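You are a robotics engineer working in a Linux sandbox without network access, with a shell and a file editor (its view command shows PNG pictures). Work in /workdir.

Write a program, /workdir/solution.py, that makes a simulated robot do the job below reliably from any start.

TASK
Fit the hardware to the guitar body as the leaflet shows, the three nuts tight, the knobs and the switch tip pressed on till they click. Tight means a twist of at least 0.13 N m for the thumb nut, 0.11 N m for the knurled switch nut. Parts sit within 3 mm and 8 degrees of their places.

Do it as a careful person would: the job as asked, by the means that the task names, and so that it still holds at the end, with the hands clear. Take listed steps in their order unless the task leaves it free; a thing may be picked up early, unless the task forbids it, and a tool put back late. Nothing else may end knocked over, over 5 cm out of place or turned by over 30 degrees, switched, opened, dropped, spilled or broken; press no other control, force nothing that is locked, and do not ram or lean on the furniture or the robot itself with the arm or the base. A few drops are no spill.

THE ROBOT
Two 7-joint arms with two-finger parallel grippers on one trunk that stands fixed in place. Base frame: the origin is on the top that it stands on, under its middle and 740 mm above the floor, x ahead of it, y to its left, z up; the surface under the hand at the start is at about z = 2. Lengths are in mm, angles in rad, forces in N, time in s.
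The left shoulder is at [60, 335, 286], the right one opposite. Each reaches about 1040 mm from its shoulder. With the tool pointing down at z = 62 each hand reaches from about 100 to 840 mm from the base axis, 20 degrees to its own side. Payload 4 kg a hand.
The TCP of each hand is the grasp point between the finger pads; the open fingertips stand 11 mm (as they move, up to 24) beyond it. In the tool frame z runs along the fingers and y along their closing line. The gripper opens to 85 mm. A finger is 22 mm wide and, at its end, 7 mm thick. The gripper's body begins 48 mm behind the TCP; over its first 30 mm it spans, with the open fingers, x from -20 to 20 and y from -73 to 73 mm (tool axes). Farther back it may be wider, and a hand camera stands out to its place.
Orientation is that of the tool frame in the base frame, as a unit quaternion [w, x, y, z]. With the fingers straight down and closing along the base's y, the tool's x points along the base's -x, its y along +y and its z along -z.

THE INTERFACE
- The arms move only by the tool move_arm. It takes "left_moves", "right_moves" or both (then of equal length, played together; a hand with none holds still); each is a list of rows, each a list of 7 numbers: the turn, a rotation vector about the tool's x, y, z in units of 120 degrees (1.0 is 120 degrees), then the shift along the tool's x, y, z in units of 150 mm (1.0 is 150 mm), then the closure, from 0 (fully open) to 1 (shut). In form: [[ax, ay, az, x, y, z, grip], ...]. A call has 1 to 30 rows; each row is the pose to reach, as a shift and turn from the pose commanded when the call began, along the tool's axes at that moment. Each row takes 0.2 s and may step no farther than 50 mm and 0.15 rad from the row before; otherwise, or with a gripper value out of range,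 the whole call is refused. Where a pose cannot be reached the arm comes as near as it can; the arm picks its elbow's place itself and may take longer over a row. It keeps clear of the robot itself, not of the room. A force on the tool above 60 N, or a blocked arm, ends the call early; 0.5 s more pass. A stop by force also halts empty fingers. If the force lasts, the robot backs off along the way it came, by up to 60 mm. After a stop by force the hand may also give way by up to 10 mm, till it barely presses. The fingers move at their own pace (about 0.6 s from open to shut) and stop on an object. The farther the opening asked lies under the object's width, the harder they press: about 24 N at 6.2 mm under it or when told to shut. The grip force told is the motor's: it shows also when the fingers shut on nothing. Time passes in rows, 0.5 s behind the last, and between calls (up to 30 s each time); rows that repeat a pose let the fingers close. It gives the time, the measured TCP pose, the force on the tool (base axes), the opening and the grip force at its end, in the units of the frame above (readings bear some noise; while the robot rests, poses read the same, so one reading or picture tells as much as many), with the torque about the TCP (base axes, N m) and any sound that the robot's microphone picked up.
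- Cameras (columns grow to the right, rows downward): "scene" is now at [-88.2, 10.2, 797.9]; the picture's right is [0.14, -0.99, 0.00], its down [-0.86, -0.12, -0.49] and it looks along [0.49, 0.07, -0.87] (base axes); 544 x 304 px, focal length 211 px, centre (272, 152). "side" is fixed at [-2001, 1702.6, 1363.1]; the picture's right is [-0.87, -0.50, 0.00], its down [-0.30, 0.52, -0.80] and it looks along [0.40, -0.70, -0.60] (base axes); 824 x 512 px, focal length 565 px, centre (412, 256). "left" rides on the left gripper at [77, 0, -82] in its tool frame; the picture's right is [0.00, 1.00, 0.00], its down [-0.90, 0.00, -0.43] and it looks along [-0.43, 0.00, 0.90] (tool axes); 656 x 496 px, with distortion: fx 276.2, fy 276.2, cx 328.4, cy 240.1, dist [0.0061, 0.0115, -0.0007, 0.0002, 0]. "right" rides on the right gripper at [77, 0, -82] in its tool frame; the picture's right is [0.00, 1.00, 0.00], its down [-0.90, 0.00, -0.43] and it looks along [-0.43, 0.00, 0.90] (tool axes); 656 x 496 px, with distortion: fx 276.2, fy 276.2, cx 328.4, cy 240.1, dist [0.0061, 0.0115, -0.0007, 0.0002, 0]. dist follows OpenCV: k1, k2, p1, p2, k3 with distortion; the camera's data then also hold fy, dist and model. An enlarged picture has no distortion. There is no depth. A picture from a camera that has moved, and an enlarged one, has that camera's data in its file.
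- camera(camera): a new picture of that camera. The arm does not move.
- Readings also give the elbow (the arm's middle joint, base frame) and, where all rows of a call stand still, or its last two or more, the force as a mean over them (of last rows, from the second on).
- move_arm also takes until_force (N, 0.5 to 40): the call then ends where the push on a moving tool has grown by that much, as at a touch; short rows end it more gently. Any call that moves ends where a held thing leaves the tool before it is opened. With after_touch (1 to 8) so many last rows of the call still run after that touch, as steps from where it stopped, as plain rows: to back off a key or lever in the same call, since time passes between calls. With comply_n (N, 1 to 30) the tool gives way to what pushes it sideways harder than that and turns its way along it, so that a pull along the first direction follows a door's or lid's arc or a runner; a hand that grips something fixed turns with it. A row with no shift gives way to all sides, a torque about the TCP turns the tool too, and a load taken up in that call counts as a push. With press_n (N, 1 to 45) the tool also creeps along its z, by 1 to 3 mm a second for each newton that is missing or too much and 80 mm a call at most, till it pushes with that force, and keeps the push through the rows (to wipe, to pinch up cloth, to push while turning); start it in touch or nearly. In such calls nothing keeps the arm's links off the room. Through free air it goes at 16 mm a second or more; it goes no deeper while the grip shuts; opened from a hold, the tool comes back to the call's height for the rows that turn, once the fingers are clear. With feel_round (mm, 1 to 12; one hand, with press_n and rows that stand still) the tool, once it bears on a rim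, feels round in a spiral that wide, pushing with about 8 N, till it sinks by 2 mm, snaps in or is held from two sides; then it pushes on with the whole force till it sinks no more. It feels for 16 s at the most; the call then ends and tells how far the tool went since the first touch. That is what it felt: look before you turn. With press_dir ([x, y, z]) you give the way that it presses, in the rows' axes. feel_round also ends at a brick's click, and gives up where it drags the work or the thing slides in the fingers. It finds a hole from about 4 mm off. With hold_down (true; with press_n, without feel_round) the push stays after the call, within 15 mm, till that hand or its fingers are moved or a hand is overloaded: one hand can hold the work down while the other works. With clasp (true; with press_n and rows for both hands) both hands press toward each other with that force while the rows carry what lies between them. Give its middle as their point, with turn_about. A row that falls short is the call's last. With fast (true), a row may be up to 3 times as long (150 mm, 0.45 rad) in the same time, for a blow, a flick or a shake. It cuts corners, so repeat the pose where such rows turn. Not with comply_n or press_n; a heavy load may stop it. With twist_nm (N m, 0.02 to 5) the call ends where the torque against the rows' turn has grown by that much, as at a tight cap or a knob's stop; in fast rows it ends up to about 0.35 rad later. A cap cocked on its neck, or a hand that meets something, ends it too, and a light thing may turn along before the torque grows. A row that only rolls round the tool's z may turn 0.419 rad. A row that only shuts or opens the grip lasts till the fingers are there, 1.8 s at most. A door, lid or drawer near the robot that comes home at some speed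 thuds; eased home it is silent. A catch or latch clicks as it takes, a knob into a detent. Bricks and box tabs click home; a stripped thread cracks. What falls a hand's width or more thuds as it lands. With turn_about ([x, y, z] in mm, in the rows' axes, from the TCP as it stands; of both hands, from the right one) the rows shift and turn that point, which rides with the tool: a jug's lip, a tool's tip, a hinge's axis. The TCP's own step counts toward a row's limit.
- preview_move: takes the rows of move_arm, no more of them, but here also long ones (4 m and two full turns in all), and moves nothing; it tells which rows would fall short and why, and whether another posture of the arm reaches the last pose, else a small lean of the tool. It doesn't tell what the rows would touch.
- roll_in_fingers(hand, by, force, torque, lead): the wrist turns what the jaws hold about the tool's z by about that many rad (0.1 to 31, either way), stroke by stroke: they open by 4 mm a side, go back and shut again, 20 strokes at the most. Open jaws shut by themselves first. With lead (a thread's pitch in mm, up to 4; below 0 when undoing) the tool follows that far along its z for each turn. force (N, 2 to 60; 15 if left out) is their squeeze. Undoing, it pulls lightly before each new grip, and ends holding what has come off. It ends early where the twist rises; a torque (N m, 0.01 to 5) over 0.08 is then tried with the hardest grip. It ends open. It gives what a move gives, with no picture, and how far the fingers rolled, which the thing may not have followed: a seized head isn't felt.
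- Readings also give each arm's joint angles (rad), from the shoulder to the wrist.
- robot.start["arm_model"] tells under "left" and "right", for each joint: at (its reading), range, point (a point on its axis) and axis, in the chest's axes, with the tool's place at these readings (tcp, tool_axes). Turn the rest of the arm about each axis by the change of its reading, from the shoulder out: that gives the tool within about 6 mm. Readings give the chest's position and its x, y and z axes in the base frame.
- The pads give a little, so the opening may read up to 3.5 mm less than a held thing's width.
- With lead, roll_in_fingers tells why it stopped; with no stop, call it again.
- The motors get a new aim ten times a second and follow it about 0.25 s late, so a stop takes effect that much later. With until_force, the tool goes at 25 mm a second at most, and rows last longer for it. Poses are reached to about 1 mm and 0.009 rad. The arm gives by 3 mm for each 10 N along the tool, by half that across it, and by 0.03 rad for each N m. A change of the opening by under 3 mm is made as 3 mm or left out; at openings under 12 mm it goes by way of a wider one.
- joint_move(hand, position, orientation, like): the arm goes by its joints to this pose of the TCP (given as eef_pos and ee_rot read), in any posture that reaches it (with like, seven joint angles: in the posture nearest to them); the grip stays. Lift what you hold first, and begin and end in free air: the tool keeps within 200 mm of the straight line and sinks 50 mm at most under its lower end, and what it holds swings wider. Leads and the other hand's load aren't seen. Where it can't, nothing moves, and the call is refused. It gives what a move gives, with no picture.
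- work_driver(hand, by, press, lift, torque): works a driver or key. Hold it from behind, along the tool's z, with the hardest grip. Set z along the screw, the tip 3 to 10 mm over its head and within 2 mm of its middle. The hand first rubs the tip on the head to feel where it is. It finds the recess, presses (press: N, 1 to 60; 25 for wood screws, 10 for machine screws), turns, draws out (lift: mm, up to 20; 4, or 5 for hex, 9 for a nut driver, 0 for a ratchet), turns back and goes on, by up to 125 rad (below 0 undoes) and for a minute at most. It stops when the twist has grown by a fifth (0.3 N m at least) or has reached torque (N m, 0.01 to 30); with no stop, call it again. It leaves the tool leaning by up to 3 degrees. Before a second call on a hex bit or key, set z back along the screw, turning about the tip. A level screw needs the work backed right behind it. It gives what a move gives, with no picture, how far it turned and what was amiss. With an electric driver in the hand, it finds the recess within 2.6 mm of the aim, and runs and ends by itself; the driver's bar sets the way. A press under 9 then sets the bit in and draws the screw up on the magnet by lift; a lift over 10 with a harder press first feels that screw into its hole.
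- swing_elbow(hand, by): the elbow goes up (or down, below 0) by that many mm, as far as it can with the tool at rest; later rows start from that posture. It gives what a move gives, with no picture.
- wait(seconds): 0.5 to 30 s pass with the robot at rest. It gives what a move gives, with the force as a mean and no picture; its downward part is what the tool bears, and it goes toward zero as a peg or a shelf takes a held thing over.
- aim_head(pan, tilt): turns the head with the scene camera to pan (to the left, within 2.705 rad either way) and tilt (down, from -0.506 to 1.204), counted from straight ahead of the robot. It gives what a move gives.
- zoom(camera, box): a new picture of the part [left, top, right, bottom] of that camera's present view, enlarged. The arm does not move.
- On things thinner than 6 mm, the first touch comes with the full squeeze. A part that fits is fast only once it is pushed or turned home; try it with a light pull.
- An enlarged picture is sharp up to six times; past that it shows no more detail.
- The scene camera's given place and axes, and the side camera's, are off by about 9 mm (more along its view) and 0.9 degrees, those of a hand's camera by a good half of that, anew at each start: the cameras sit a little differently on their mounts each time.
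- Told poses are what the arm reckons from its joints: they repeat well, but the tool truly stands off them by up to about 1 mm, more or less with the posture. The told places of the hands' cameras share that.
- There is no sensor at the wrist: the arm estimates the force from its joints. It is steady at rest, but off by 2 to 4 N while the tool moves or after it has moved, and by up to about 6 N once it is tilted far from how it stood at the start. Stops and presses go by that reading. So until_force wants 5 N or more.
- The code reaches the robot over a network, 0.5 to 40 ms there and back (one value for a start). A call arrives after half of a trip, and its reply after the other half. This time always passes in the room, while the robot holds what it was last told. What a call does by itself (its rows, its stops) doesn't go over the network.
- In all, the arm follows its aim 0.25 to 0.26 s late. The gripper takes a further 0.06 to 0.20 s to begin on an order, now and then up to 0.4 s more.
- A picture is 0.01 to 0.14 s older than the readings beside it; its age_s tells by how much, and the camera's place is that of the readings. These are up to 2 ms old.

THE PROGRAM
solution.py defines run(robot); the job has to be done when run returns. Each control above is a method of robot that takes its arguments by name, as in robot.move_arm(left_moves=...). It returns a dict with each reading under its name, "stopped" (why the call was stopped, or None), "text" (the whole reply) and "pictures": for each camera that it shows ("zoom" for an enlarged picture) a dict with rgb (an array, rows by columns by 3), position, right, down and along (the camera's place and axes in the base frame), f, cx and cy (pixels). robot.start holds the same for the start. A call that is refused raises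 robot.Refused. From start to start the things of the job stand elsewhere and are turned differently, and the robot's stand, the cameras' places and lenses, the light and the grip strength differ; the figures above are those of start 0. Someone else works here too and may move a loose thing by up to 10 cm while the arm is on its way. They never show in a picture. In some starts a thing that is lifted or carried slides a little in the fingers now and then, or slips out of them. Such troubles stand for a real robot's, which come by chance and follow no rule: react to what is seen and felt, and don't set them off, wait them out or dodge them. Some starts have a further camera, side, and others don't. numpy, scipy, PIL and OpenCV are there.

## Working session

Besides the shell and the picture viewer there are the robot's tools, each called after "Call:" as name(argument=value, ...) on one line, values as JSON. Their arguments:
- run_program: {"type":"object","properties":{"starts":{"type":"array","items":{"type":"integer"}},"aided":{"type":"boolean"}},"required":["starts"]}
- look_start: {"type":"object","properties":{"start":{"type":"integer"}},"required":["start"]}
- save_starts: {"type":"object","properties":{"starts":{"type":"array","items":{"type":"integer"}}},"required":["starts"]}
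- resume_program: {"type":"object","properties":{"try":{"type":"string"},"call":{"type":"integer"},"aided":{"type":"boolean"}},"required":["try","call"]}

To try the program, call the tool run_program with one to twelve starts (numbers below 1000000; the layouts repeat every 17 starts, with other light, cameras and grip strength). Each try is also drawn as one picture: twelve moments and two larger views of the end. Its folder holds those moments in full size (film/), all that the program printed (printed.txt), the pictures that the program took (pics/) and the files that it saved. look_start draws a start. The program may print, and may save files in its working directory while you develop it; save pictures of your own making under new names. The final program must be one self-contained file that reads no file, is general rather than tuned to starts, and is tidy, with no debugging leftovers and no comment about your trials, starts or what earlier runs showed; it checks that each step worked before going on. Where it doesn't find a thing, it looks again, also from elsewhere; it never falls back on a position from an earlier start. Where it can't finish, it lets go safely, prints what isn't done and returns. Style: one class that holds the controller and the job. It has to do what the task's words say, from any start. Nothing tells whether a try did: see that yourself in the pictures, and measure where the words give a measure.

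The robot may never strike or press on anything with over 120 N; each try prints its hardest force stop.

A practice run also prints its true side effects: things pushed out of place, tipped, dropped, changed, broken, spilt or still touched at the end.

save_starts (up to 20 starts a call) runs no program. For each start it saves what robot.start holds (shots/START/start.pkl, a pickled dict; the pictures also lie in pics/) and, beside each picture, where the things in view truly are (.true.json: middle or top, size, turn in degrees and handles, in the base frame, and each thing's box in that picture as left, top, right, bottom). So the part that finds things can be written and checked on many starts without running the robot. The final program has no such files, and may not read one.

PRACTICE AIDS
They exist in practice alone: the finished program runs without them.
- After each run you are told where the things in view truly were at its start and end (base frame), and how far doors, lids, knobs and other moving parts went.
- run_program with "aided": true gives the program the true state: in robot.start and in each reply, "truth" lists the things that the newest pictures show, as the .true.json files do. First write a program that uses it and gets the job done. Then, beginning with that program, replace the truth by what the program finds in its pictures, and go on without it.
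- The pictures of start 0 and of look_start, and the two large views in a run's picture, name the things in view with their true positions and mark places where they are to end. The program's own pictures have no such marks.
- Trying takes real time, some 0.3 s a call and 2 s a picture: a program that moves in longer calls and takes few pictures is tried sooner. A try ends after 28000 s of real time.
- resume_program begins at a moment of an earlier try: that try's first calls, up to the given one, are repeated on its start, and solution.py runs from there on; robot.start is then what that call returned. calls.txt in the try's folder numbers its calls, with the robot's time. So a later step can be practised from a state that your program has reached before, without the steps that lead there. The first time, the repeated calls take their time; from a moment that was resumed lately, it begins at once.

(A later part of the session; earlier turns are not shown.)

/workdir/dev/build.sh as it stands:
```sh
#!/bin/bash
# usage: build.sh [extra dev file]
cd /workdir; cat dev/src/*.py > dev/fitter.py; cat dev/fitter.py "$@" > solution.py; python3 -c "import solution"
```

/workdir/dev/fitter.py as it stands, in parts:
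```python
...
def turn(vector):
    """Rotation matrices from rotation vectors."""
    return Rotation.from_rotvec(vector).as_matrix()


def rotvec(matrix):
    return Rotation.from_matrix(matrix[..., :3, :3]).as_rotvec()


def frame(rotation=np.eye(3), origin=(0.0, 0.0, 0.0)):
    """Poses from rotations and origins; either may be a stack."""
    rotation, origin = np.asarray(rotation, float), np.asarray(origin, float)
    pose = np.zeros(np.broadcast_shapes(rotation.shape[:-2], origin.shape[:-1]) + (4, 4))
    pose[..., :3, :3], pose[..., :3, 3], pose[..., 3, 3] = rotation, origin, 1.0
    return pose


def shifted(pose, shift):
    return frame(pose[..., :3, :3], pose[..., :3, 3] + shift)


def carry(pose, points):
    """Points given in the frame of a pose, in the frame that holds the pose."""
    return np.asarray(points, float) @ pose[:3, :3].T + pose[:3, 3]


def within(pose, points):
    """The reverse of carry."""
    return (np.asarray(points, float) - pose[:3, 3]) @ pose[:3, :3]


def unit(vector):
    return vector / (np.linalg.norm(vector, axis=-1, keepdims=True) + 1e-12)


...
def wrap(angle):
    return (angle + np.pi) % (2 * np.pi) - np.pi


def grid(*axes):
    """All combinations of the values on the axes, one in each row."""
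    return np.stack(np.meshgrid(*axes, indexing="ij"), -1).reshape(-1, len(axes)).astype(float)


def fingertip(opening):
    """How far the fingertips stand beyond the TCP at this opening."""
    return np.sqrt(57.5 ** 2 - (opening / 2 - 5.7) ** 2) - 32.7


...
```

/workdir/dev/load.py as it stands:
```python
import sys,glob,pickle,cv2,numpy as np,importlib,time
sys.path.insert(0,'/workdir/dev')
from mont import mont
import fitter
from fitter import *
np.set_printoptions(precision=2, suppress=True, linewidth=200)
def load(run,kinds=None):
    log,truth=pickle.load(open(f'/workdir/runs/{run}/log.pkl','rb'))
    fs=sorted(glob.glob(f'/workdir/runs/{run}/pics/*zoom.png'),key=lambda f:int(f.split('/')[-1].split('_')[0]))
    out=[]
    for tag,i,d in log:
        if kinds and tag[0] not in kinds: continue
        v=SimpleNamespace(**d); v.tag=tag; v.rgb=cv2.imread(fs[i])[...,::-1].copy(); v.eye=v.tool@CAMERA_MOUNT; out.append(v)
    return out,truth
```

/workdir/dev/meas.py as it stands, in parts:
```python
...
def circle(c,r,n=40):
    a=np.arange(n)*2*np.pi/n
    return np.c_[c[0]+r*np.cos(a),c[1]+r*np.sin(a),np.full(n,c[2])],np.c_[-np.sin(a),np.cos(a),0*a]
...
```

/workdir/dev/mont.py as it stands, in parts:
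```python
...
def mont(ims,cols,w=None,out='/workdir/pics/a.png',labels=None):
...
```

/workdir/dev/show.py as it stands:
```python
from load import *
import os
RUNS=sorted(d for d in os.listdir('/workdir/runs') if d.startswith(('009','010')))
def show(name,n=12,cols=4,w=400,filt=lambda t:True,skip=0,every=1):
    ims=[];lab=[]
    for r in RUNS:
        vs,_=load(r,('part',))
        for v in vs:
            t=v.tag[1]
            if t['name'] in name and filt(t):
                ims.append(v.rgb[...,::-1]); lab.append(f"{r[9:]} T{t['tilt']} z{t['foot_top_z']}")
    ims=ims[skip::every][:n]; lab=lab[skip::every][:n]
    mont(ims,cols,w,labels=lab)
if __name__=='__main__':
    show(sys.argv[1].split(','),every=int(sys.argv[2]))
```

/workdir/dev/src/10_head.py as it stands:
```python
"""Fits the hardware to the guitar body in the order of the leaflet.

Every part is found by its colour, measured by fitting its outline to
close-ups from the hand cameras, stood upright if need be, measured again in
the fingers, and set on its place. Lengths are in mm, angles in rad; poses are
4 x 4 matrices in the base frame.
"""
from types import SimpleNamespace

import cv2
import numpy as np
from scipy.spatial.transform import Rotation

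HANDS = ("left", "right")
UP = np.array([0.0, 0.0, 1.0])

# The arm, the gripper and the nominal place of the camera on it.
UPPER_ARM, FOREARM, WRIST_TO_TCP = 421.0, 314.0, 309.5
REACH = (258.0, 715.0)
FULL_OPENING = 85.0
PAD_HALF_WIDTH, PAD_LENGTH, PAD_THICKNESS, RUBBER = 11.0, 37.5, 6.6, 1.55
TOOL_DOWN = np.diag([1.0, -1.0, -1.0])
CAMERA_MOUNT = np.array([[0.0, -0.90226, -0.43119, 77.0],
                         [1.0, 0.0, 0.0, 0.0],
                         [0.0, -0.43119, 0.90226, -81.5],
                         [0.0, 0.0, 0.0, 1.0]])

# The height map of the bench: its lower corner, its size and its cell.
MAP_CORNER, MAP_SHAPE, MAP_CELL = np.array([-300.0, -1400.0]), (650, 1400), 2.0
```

View /workdir/pics/a.png

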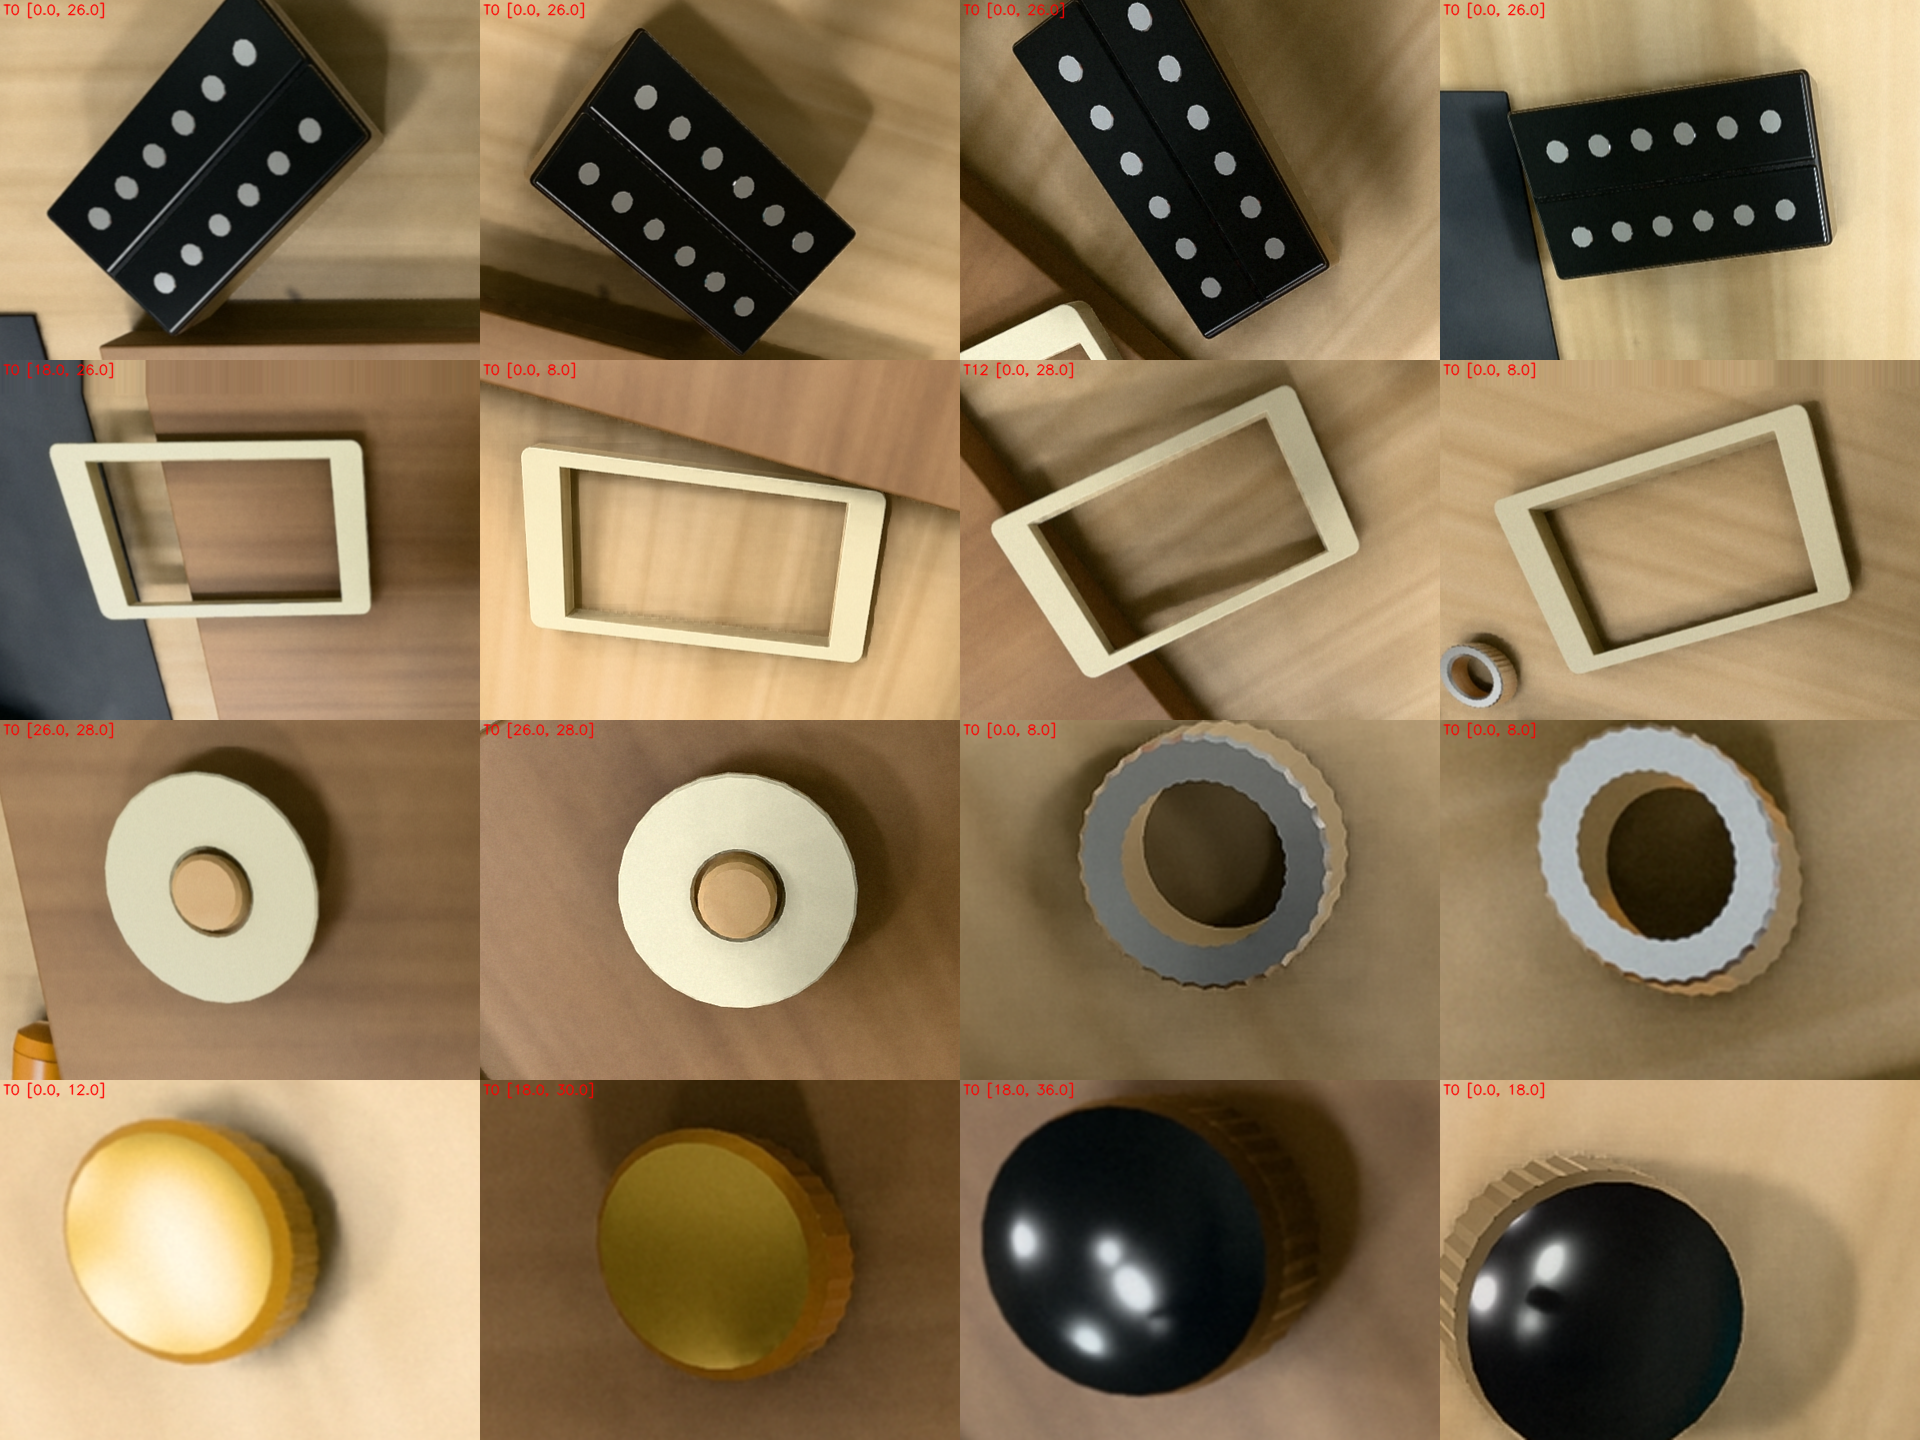

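```bash
cd /workdir/dev; cat > src/24_shapes.py <<'EOF'
def lathe(profile, core=(0.0, 0.0), at=(0.0, 0.0)):
    """A profile of (radius, height) corners, swept round a rectangle with these half sides.

    A profile that runs upward bounds material, one that runs downward bounds a hole.
    """
    return np.array(profile, float).reshape(-1, 2), np.array(core, float), np.array(at, float)


def dome(radius, base, top):
    return [(radius * share, top - (top - base) * share ** 2) for share in (1, 0.75, 0.5, 0.25, 0)]


def rim(radius, height, core, at, spacing):
    """Points and steps along a rectangle that is grown by a radius."""
    count = max(1, int(np.ceil(radius * np.pi / 2 / min(spacing, 0.5 * radius + 1e-9))))
    angles = np.r_[np.arange(4)[:, None] + np.linspace(0, 1, count + 1)] * np.pi / 2
    centres = at + core * np.array([[1, 1], [-1, 1], [-1, -1], [1, -1]])
    corners = (centres[:, None] + radius * np.stack([np.cos(angles), np.sin(angles)], -1)).reshape(-1, 2)
    corners = np.c_[corners, np.full(len(corners), height)]
    return dashes(corners, np.roll(corners, -1, 0), spacing)


def dashes(starts, ends, spacing):
    """The middles and the steps of short pieces of straight lines."""
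    starts, ends = np.asarray(starts, float), np.asarray(ends, float)
    counts = np.ceil(np.linalg.norm(ends - starts, axis=1) / spacing - 0.05).astype(int)
    line = np.repeat(np.arange(len(starts)), counts)
    piece = np.arange(len(line)) - np.repeat(np.cumsum(counts) - counts, counts) + 0.5
    steps = (ends - starts)[line] / counts[line, None]
    return starts[line] + piece[:, None] * steps, steps


def joined(pieces):
    return tuple(np.concatenate(column) for column in zip(*pieces))


def shape(lathes, marks=(), spacing=1.2):
    """A solid with its sharp rims; marks are flat details that hide nothing."""
    rims, walls = [], []
    for profile, core, at in [*lathes, *marks]:
        heading = np.arctan2(*np.diff(profile, axis=0).T)
        sharp = np.r_[True, np.abs(wrap(np.diff(heading))) > 0.17, True][:len(profile)]
        corners = np.unique(profile[sharp & (profile[:, 0] > 0)], axis=0)
        rims += [rim(radius, height, core, at, spacing) for radius, height in corners]
    for profile, core, at in lathes:
        walls += [[*at, *core, *low, *high] for low, high in zip(profile, profile[1:]) if low[1] != high[1]]
    return SimpleNamespace(rims=joined(rims), walls=np.array(walls), spacing=spacing)


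def inside(solid, points, depth=0.1):
    """Which of the points lie in the material of a solid."""
    x, y, z = np.moveaxis(np.asarray(points, np.float32), -1, 0)
    winding, radii = np.zeros(x.shape, np.int8), {}
    for *base, r0, z0, r1, z1 in solid.walls.tolist():
        at_x, at_y, half_x, half_y = key = tuple(base)
        if key not in radii:
            radii[key] = np.hypot(np.maximum(np.abs(x - at_x) - half_x, 0), np.maximum(np.abs(y - at_y) - half_y, 0))
        sign = 1 if z1 > z0 else -1
        bound = r0 - sign * depth + (r1 - r0) / (z1 - z0) * (z - z0)
        winding += np.int8(sign) * ((z >= min(z0, z1)) & (z < max(z0, z1)) & (radii[key] < bound))
    return winding > 0


def edges_seen(solid, eye):
    """Points and steps along the rims and the contours of a solid that an eye in its frame sees."""
    walls = solid.walls[(solid.walls[:, 7] > solid.walls[:, 5]) & (solid.walls[:, 4] > 0)]
    at, core, (r0, z0, r1, z1) = walls[:, :2], walls[:, 2:4], walls[:, 4:].T
    offset = eye[:2] - at
    sides = []
    for side in (-1, 1):
        corner = np.zeros_like(at)
        for _ in range(2):
            away = offset - corner
            cosine = (r0 + (r1 - r0) / (z1 - z0) * (eye[2] - z0)) / (np.hypot(*away.T) + 1e-9)
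            angle = np.arctan2(away[:, 1], away[:, 0]) + side * np.arccos(np.clip(cosine, -1, 1))
            normal = np.c_[np.cos(angle), np.sin(angle)]
            corner = core * np.sign(normal)
        ends = [np.c_[at + corner + radius[:, None] * normal, height][np.abs(cosine) < 1]
                for radius, height in ((r0, z0), (r1, z1))]
        sides.append(dashes(*ends, solid.spacing))
    points, steps = joined([solid.rims, *sides])
    seen = ~hidden(solid, points, eye)
    return points[seen], steps[seen]


def hidden(solid, points, eye):
    return inside(solid, points + SIGHT_STEPS[:, None, None] * unit(eye - points)).any(0)
EOF
cat > src/26_parts.py <<'EOF'
def kind(name, colour, count, size, lathes, marks=(), **details):
    """A kind of part. Its frame lies in the middle of its underside, with y along its long side."""
    solid = shape(lathes, marks, spacing=0.9 + max(size) / 80)
    cell = 1.0 if max(size) < 40 else 2.0
    axes = [np.linspace(low + 0.15, low + side - 0.15, int(side / cell) + 1)
            for low, side in zip((-size[0] / 2, -size[1] / 2, 0), size)]
    cloud = grid(*axes)
    filled = inside(solid, cloud, 0).reshape([len(axis) for axis in axes])
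    skin = cloud[(filled & ~ndimage.binary_erosion(filled)).ravel()]
    return SimpleNamespace(name=name, colour=colour, count=count, size=np.array(size, float), solid=solid, skin=skin,
                           cell=cell, round=size[0] == size[1], middle=size[2] / 2 * UP, **details)


STRINGS = 10.4 * (np.arange(6) - 2.5)
KNOB = [lathe([(3.2, 12), (3.2, 0.8), (4, 0), (10.8, 0), (10.8, 13), *dome(10.2, 16, 18)])]
HUMBUCKER = kind("humbucker", "black", 2, (38, 70, 26), [lathe([(1, 0), (1, 25.3)], (18, 34))],
                 [lathe([(2.5, 26)], at=at) for at in grid([-9.5, 9.5], STRINGS)])
PICKUP_RING = kind("pickup ring", "cream", 2, (47, 90, 8),
                   [lathe([(2.5, 0), (2.5, 8)], (21, 42.5)), lathe([(0.2, 8), (0.2, 0)], (19.3, 35.3))])
SWITCH_RING = kind("switch ring", "cream", 1, (34, 34, 2), [lathe([(6.5, 2), (6.5, 0), (17, 0), (17, 2)])])
POST = kind("bridge post", "steel", 2, (18, 18, 32),
            [lathe([(3.8, 0), (3.8, 14), (8.8, 14), (8.8, 19), (2, 19), (2, 31.6)])])
TAILPIECE = kind("tailpiece", "steel", 1, (20, 102, 14),
                 [lathe([(7, 0), (7, 14)], (3, 44)), *(lathe([(3.6, 14), (3.6, 0)], at=(0, y)) for y in (-41, 41))],
                 [lathe([(0.1, 14)], (8, 0.7), (0, y)) for y in STRINGS])
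BRIDGE = kind("bridge", "steel", 1, (14, 88, 15),
              [lathe([(5, 0), (5, 12)], (2, 39)), *(lathe([(2.6, 12), (2.6, 0)], at=(0, y)) for y in (-37, 37)),
               *(lathe([(0.4, 12), (0.4, 15)], (2.4, 3.6), (0, y)) for y in STRINGS)])
SWITCH_NUT = kind("knurled switch nut", "steel", 1, (19, 19, 8),
                  [lathe([(6.2, 8), (6.2, 0.8), (7, 0), (9.3, 0), (9.3, 7.8)])])
THUMB_NUT = kind("thumb nut", "brass", 2, (18, 18, 12),
                 [lathe([(3.2, 8), (3.2, 0.7), (3.9, 0), (8.8, 0), (8.8, 8), *dome(8.2, 10.5, 12)])])
SWITCH_TIP = kind("switch tip", "amber", 1, (12, 12, 17),
                  [lathe([(2.2, 10), (2.2, 0.6), (2.8, 0), (6, 0), (6, 12), *dome(5.5, 15, 17)])])
CREAM_KNOB = kind("cream tone knob", "cream", 2, (22, 22, 18), KNOB)
BLACK_KNOB = kind("black volume knob", "black", 2, (22, 22, 18), KNOB)
KINDS = (HUMBUCKER, PICKUP_RING, SWITCH_RING, POST, TAILPIECE, BRIDGE, SWITCH_NUT, THUMB_NUT, SWITCH_TIP,
         CREAM_KNOB, BLACK_KNOB)


def pad_edges(opening):
    """The edges of the finger pads that a hand's camera sees, in the tool frame."""
    half, tip = opening / 2 + 0.1, fingertip(opening)
    near, far, rear = PAD_HALF_WIDTH - 0.3, -PAD_HALF_WIDTH - 0.3, tip - PAD_LENGTH
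    lines = np.array([[(near, half + PAD_THICKNESS, rear + 1), (near, half + PAD_THICKNESS, tip - 4)],
                      [(near, half + RUBBER, rear), (near, half + RUBBER, tip - 4)],
                      [(near, half + RUBBER, rear), (near, half + PAD_THICKNESS - 0.5, rear)],
                      [(far, half, rear), (far, half, tip - 5)],
                      [(far + 5, half, tip), (near - 5, half, tip)]])
    lines = np.vstack([lines, lines * [1, -1, 1]])
    return dashes(lines[:, 0], lines[:, 1], 1.0)


EOF
cat > src/28_edges.py <<'EOF'
def project(view, points):
    """The pixels of points in a view, and the pixels per mm there."""
    seen = within(view.eye, points)
    scale = view.focal / np.maximum(seen[..., 2], 1.0)
    return seen[..., :2] * scale[..., None] + view.centre, scale


def on_level(view, pixels, height):
    """The points at a height that a view shows at these pixels."""
    pixels = np.asarray(pixels, float)
    rays = np.concatenate([(pixels - view.centre) / view.focal, np.ones(pixels.shape[:-1] + (1,))], -1)
    rays = rays @ view.eye[:3, :3].T
    return view.eye[:3, 3] + rays * (height - view.eye[2, 3]) / np.minimum(rays[..., 2:], -0.02)


def tones(rgb):
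    """Brightness, redness and yellowness on a log scale, on which shade is a mere offset."""
    red, green, blue = np.moveaxis(np.log(rgb.astype(np.float32) + 16), -1, 0)
    return cv2.GaussianBlur(np.dstack([(red + green + blue) / 3, 1.5 * (red - green), green - blue]), (0, 0), 0.9)


def sample(image, pixels):
    pixels = np.asarray(pixels, np.float32)
    values = cv2.remap(image, pixels.reshape(len(pixels), -1, 2), None, cv2.INTER_LINEAR,
                       borderMode=cv2.BORDER_REPLICATE)
    return values.reshape(pixels.shape[:-1] + image.shape[2:])


def trace(view, pose, edges, tolerance):
    """The edges of a posed thing in a view: points, pixels, normals, pixels per mm and lengths in mm.

    Edges that fall on one another within the tolerance share their length.
    """
    points, steps = edges(view, pose)
    points = carry(pose, points)
    pixels, scale = project(view, points)
    along = project(view, points + steps @ pose[:3, :3].T)[0] - pixels
    keep = ((pixels > 3) & (pixels < np.array(view.rgb.shape[1::-1]) - 4)).all(1)
    points, pixels, scale, along = points[keep], pixels[keep], scale[keep], along[keep]
    length, along = np.linalg.norm(along, axis=1) / scale, unit(along)
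    normals = along[:, ::-1] * [1, -1]
    return points, pixels, normals, scale, length / crowding(pixels / scale.mean(), along, length, tolerance)


def crowding(places, along, length, tolerance):
    if len(places) < 2:
        return np.ones(len(places))
    reach = 1.5 * length.max()
    one, other = cKDTree(places).query_pairs(np.hypot(reach, 2 * tolerance), output_type="ndarray").T
    gap = places[one] - places[other]
    lengthwise = np.abs((gap * along[one]).sum(1))
    across = np.abs(gap[:, 0] * along[one, 1] - gap[:, 1] * along[one, 0])
    share = np.maximum(0, 1 - lengthwise / reach) * np.maximum(0, 1 - across / (2 * tolerance))
    share *= (along[one] * along[other]).sum(1) ** 4
    total = length + np.bincount(one, share * length[other], len(places))
    return np.maximum(1, (total + np.bincount(other, share * length[one], len(places))) / reach)


def nearest_edges(view, pixels, normals, reach):
    """How far along each normal the likeliest edge lies, and how clear it is, from 0 to 1."""
    stride = max(0.5, reach.max() / 12)
    offsets = np.arange(-np.ceil(1.5 * reach.max() / stride) - 2, np.ceil(1.5 * reach.max() / stride) + 3) * stride
    image = view.tones if stride < 1.5 else view.soft
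    line = pixels[:, None] + offsets[:, None] * normals[:, None]
    aside = 1.5 * max(1.0, stride) * normals[:, None, ::-1] * [1, -1]
    left, middle, right = (sample(image, line + side * aside) for side in (-1, 0, 1))
    profile = (left + middle + right) / 3
    across = np.linalg.norm(profile[:, 2:] - profile[:, :-2], axis=2) / (2 * stride)
    lengthwise = np.linalg.norm(right - left, axis=2)[:, 1:-1] / (3 * max(1.0, stride))
    clear = across ** 2 / (across ** 2 + (2.5 * lengthwise) ** 2 + FAINT_EDGE ** 2)
    peak = (across[:, 1:-1] >= across[:, 2:]) & (across[:, 1:-1] > across[:, :-2])
    merit = peak * (clear * across ** 0.4)[:, 1:-1] * np.exp(-0.5 * (offsets[2:-2] / (0.7 * reach[:, None])) ** 2)
    rows, best = np.arange(len(pixels)), merit.argmax(1) + 1
    before, top, after = (across[rows, best + step] for step in (-1, 0, 1))
    fine = np.clip(0.5 * (before - after) / np.minimum(before - 2 * top + after, -1e-9), -0.5, 0.5)
    return offsets[1:-1][best] + fine * stride, clear[rows, best] * (merit.max(1) > 0)


def edge_support(views, pose, edges, tolerance=0.3):
    """The length of a posed thing's edges that the views bear out, and their whole length, per view."""
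    found = whole = 0.0
    for view in views:
        _, pixels, normals, scale, length = trace(view, pose, edges, tolerance)
        if len(pixels):
            slack = np.hypot(tolerance * scale, 0.5)
            miss, clear = nearest_edges(view, pixels, normals, 1.5 * slack)
            found += length @ (clear * np.exp(-0.5 * (miss / slack) ** 2))
            whole += length.sum()
    return found / len(views), whole / len(views)


def fit(views, pose, edges, pivot, spread, reaches):
    """Moves a pose till the thing's edges lie on those in the views.

    The spread tells how far it may shift along and turn about the base axes through the pivot;
    the edges are sought within each of the reaches in turn.
    """
    moved, stiffness = np.zeros(6), np.diag(1 / np.asarray(spread, float) ** 2)
    for reach in reaches:
        centre, rows = carry(pose, pivot), []
        for view in views:
            points, pixels, normals, scale, length = trace(view, pose, edges, reach / 2)
            if len(pixels):
                miss, clear = nearest_edges(view, pixels, normals, np.maximum(reach * scale, 1.2))
                slope = np.c_[normals, -(normals * (pixels - view.centre)).sum(1) / view.focal] @ view.eye[:3, :3].T
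                noise = np.hypot(0.35 * reach, 0.3 / scale)
                rows.append((np.c_[slope, np.cross(points - centre, slope)] / noise[:, None],
                             miss / scale / noise, clear * length / 4))
        if not rows:
            break
        slopes, misses, weights = joined(rows)
        step = np.zeros(6)
        for width in (3.0, 1.5, 1.0):
            weighted = slopes.T * weights / (1 + ((misses - slopes @ step) / width) ** 2)
            step = np.linalg.solve(weighted @ slopes + stiffness, weighted @ misses - stiffness @ moved)
        moved += step
        pose = frame(turn(step[3:]), centre + step[:3]) @ shifted(pose, -centre)
    return pose


def edge_maps(view, slack):
    """For eight directions, how clear an edge lies within some pixels of each cell, and the cells' size."""
    size = max(1.0, slack / 1.5)
    image = cv2.resize(view.tones, None, fx=1 / np.sqrt(size), fy=1 / np.sqrt(size), interpolation=cv2.INTER_AREA)
    dx, dy = (cv2.Sobel(image, -1, *order) / (8 * np.sqrt(size)) for order in ((1, 0), (0, 1)))
    xx, xy, yy = (cv2.blur((one * other).sum(2), (3, 3)) for one, other in ((dx, dx), (dx, dy), (dy, dy)))
    maps = []
    for angle in np.arange(8) * np.pi / 8:
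        across = xx * np.cos(angle) ** 2 + xy * np.sin(2 * angle) + yy * np.sin(angle) ** 2
        clear = across / (across + 4 * np.abs(xx + yy - across) + (2 * FAINT_EDGE) ** 2)
        clear = cv2.dilate(clear, cv2.getStructuringElement(cv2.MORPH_ELLIPSE, (2 * int(slack / np.sqrt(size) / 2) + 1,) * 2))
        clear = cv2.resize(clear, None, fx=1 / np.sqrt(size), fy=1 / np.sqrt(size), interpolation=cv2.INTER_AREA)
        maps.append(cv2.GaussianBlur(clear, (0, 0), 0.7))
    return np.array(maps, np.float32), size


def search(views, poses, shifts, edges, pivot, tolerance, count, gates=None):
    """Tries each pose with each shift and gives those that match the views' edges best."""
    merit = np.zeros((len(poses), len(shifts)), np.float32)
    centre = np.mean([carry(pose, pivot) for pose in poses], 0)
    for index, view in enumerate(views):
        origin, scale = project(view, centre)
        maps, size = edge_maps(view, tolerance * scale)
        if gates is not None:
            maps *= cv2.resize(gates[index], maps.shape[:0:-1], interpolation=cv2.INTER_AREA)
        moves = np.rint((project(view, centre + shifts)[0] - origin) / size).astype(int)
        border = np.abs(moves).max() + 2
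        maps = np.pad(maps - 0.22, ((0, 0), (border, border), (border, border)))
        moves = (moves @ [1, maps.shape[2]]).astype(np.int32)
        for row, pose in enumerate(poses):
            _, pixels, normals, _, length = trace(view, pose, edges, tolerance / 2)
            column, line = ((pixels + 0.5) / size + border).astype(int).T
            layer = np.rint(np.arctan2(normals[:, 1], normals[:, 0]) / np.pi * 8).astype(int) % 8
            cells = np.ravel_multi_index((layer, line, column), maps.shape).astype(np.int32)
            merit[row] += length.astype(np.float32) @ maps.take(cells[:, None] + moves)
    rows = np.argsort(-merit.max(1))[:count]
    return [shifted(poses[row], shifts[merit[row].argmax()]) for row in rows]


EOF
python3 - <<'EOF'
import re
p='/workdir/dev/src/10_head.py'
s=open(p).read()
s=s.replace("from scipy.spatial.transform","from scipy import ndimage\nfrom scipy.spatial import cKDTree\nfrom scipy.spatial.transform")
s=s.rstrip()+"""

# Distances along a line of sight at which it is tested, and the contrast per pixel of a faint edge.
SIGHT_STEPS = np.array([0.5, 1.2, 2.2, 3.6, 5.5, 8, 11, 15, 19, 24])
FAINT_EDGE = 0.018


"""
open(p,'w').write(s)
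EOF
echo >> src/24_shapes.py; echo >> src/24_shapes.py
cat > tcal.py <<'EOF'
from show import *
def prep(v):
    v.tones=tones(v.rgb); v.soft=cv2.GaussianBlur(v.tones,(0,0),2); return v
def draw(v,pose,edges,col=(0,0,255),im=None):
    im=v.rgb[...,::-1].copy() if im is None else im
    for u in trace(v,pose,edges,0.3)[1]: cv2.circle(im,tuple((u*16).astype(int)),14,col,-1,cv2.LINE_AA,4)
    return im
def calib(vs):
    for v in vs: prep(v); v.eye=CAMERA_MOUNT
    edges=lambda v,pose:pad_edges(v.opening)
    ax=CAMERA_MOUNT[:3,:3]
    poses=[frame(origin=d*ax[:,2]) for d in np.arange(-15,15.1,1.5)]
    shifts=grid(np.arange(-13,13.1,.7),np.arange(-13,13.1,.7),[0])@ax.T
    c=search(vs,poses,shifts,edges,np.zeros(3),1.0,4)
    c=[fit(vs,p,edges,np.zeros(3),[9,9,9,.012,.012,.012],[1.5,1,.7,.5,.35,.25,.2,.15]) for p in c]
    s=[edge_support(vs,p,edges,0.15) for p in c]
    i=np.argmax([a for a,b in s])
    return c[i],s,edges
if __name__=='__main__':
    cal={};ims=[]
    for r in RUNS:
        V,_=load(r,('fing',))
        for h in HANDS:
            vs=[v for v in V if v.hand==h]; t=time.time()
            p,s,e=calib(vs); cal[r,h]=np.linalg.inv(p)@CAMERA_MOUNT
            print(r,h,cal[r,h][:3,3]-CAMERA_MOUNT[:3,3],rotvec(p)*1000,np.array([a/b for a,b in s]),'%.1f'%(time.time()-t))
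            ims.append(draw(vs[3],p,e))
    pickle.dump(cal,open('cal010.pkl','wb')); mont(ims[::3][:9],3,600)
EOF
./build.sh; python3 tcal.py
```

```text
009_start0 left [-2.12 -1.65 -6.46] [ 2.85 -6.51 10.64] [0.88 0.88 0.89 0.88] 0.9
009_start0 right [-2.68  2.59  1.16] [ 5.47 -6.21 -9.66] [0.87 0.87 0.87 0.87] 1.0
009_start14 left [1.23 0.1  3.23] [-1.94 -8.63  0.19] [0.88 0.88 0.88 0.88] 1.0
009_start14 right [-6.33 -3.62  5.39] [-4.44 -6.5  -8.06] [0.9 0.9 0.9 0.9] 1.0
010_start108 left [-4.04  6.57  6.9 ] [-7.66  3.1   0.26] [0.87 0.87 0.87 0.87] 1.0
010_start108 right [ 1.06  4.64 -4.25] [ -4.21 -10.92  -2.8 ] [0.93 0.93 0.93 0.93] 1.0
010_start126 left [-1.5  -1.01  4.52] [ 0.25 -2.17  8.06] [0.95 0.95 0.95 0.95] 0.8
010_start126 right [ 7.08  5.13 -5.39] [ 3.44  7.81 -0.25] [0.94 0.94 0.94 0.94] 0.5
010_start144 left [-2.25 -3.7   7.56] [-4.88 -5.96  6.21] [0.76 0.76 0.76 0.76] 0.6
010_start144 right [ 4.37  4.15 -5.65] [11.72  4.58  1.24] [0.91 0.91 0.91 0.91] 0.5
010_start162 left [-5.5  -8.3   7.87] [ 2.54 -2.98 -0.08] [0.94 0.94 0.94 0.94] 0.5
010_start162 right [ 0.84  5.33 -2.91] [-0.85  1.12 -5.04] [0.91 0.91 0.91 0.91] 0.5
010_start18 left [-2.17 -2.56  6.29] [ 0.34  0.35 -5.76] [0.94 0.94 0.94 0.94] 1.0
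010_start18 right [ 2.89 -3.5  -3.1 ] [-2.95 -0.02 -2.9 ] [0.94 0.94 0.94 0.94] 1.0
010_start180 left [-4.63 -1.01  0.54] [2.41 3.34 1.94] [0.92 0.92 0.91 0.91] 1.0
010_start180 right [ 0.28 -2.09  1.86] [-4.18  4.63 -8.8 ] [0.9 0.9 0.9 0.9] 1.0
010_start198 left [-7.68 -1.65  3.47] [ 6.09 -7.15  2.86] [0.91 0.91 0.91 0.91] 0.8
010_start198 right [ 3.48 -2.54  5.51] [ 4.35 -5.75  9.53] [0.9 0.9 0.9 0.9] 0.6
010_start216 left [ 0.14  1.4  -2.06] [ 7.3  -7.46 -2.06] [0.74 0.74 0.74 0.74] 0.6
010_start216 right [ 0.89 -8.5  -0.15] [ -4.27 -11.67   0.07] [0.89 0.89 0.89 0.89] 0.6
010_start36 left [-0.6  -2.65 -0.27] [-2.04 -2.86  3.02] [0.88 0.88 0.88 0.88] 0.6
010_start36 right [-3.71 -5.55  3.09] [-0.61 -2.79  1.95] [0.78 0.78 0.78 0.78] 0.6
010_start54 left [-2.11  0.23 -9.22] [ 4.02 -8.26 11.05] [0.9 0.9 0.9 0.9] 0.6
010_start54 right [ 5.35 -2.29 -8.32] [  4.54 -14.65  -5.17] [0.91 0.91 0.91 0.91] 0.6
010_start72 left [-6.3  -3.36 -1.5 ] [-1.61 -2.5   1.27] [0.89 0.89 0.89 0.89] 0.6
010_start72 right [-7.76 -0.64  8.99] [ 0.95 -4.54 -2.46] [0.95 0.95 0.95 0.95] 0.6
010_start90 left [ 0.37 -2.99 -1.4 ] [ 5.02 -2.26  2.74] [0.87 0.87 0.87 0.87] 0.6
010_start90 right [ 8.39 -2.95 -6.66] [-4.51 -3.01  0.25] [0.89 0.89 0.89 0.89] 0.6
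```

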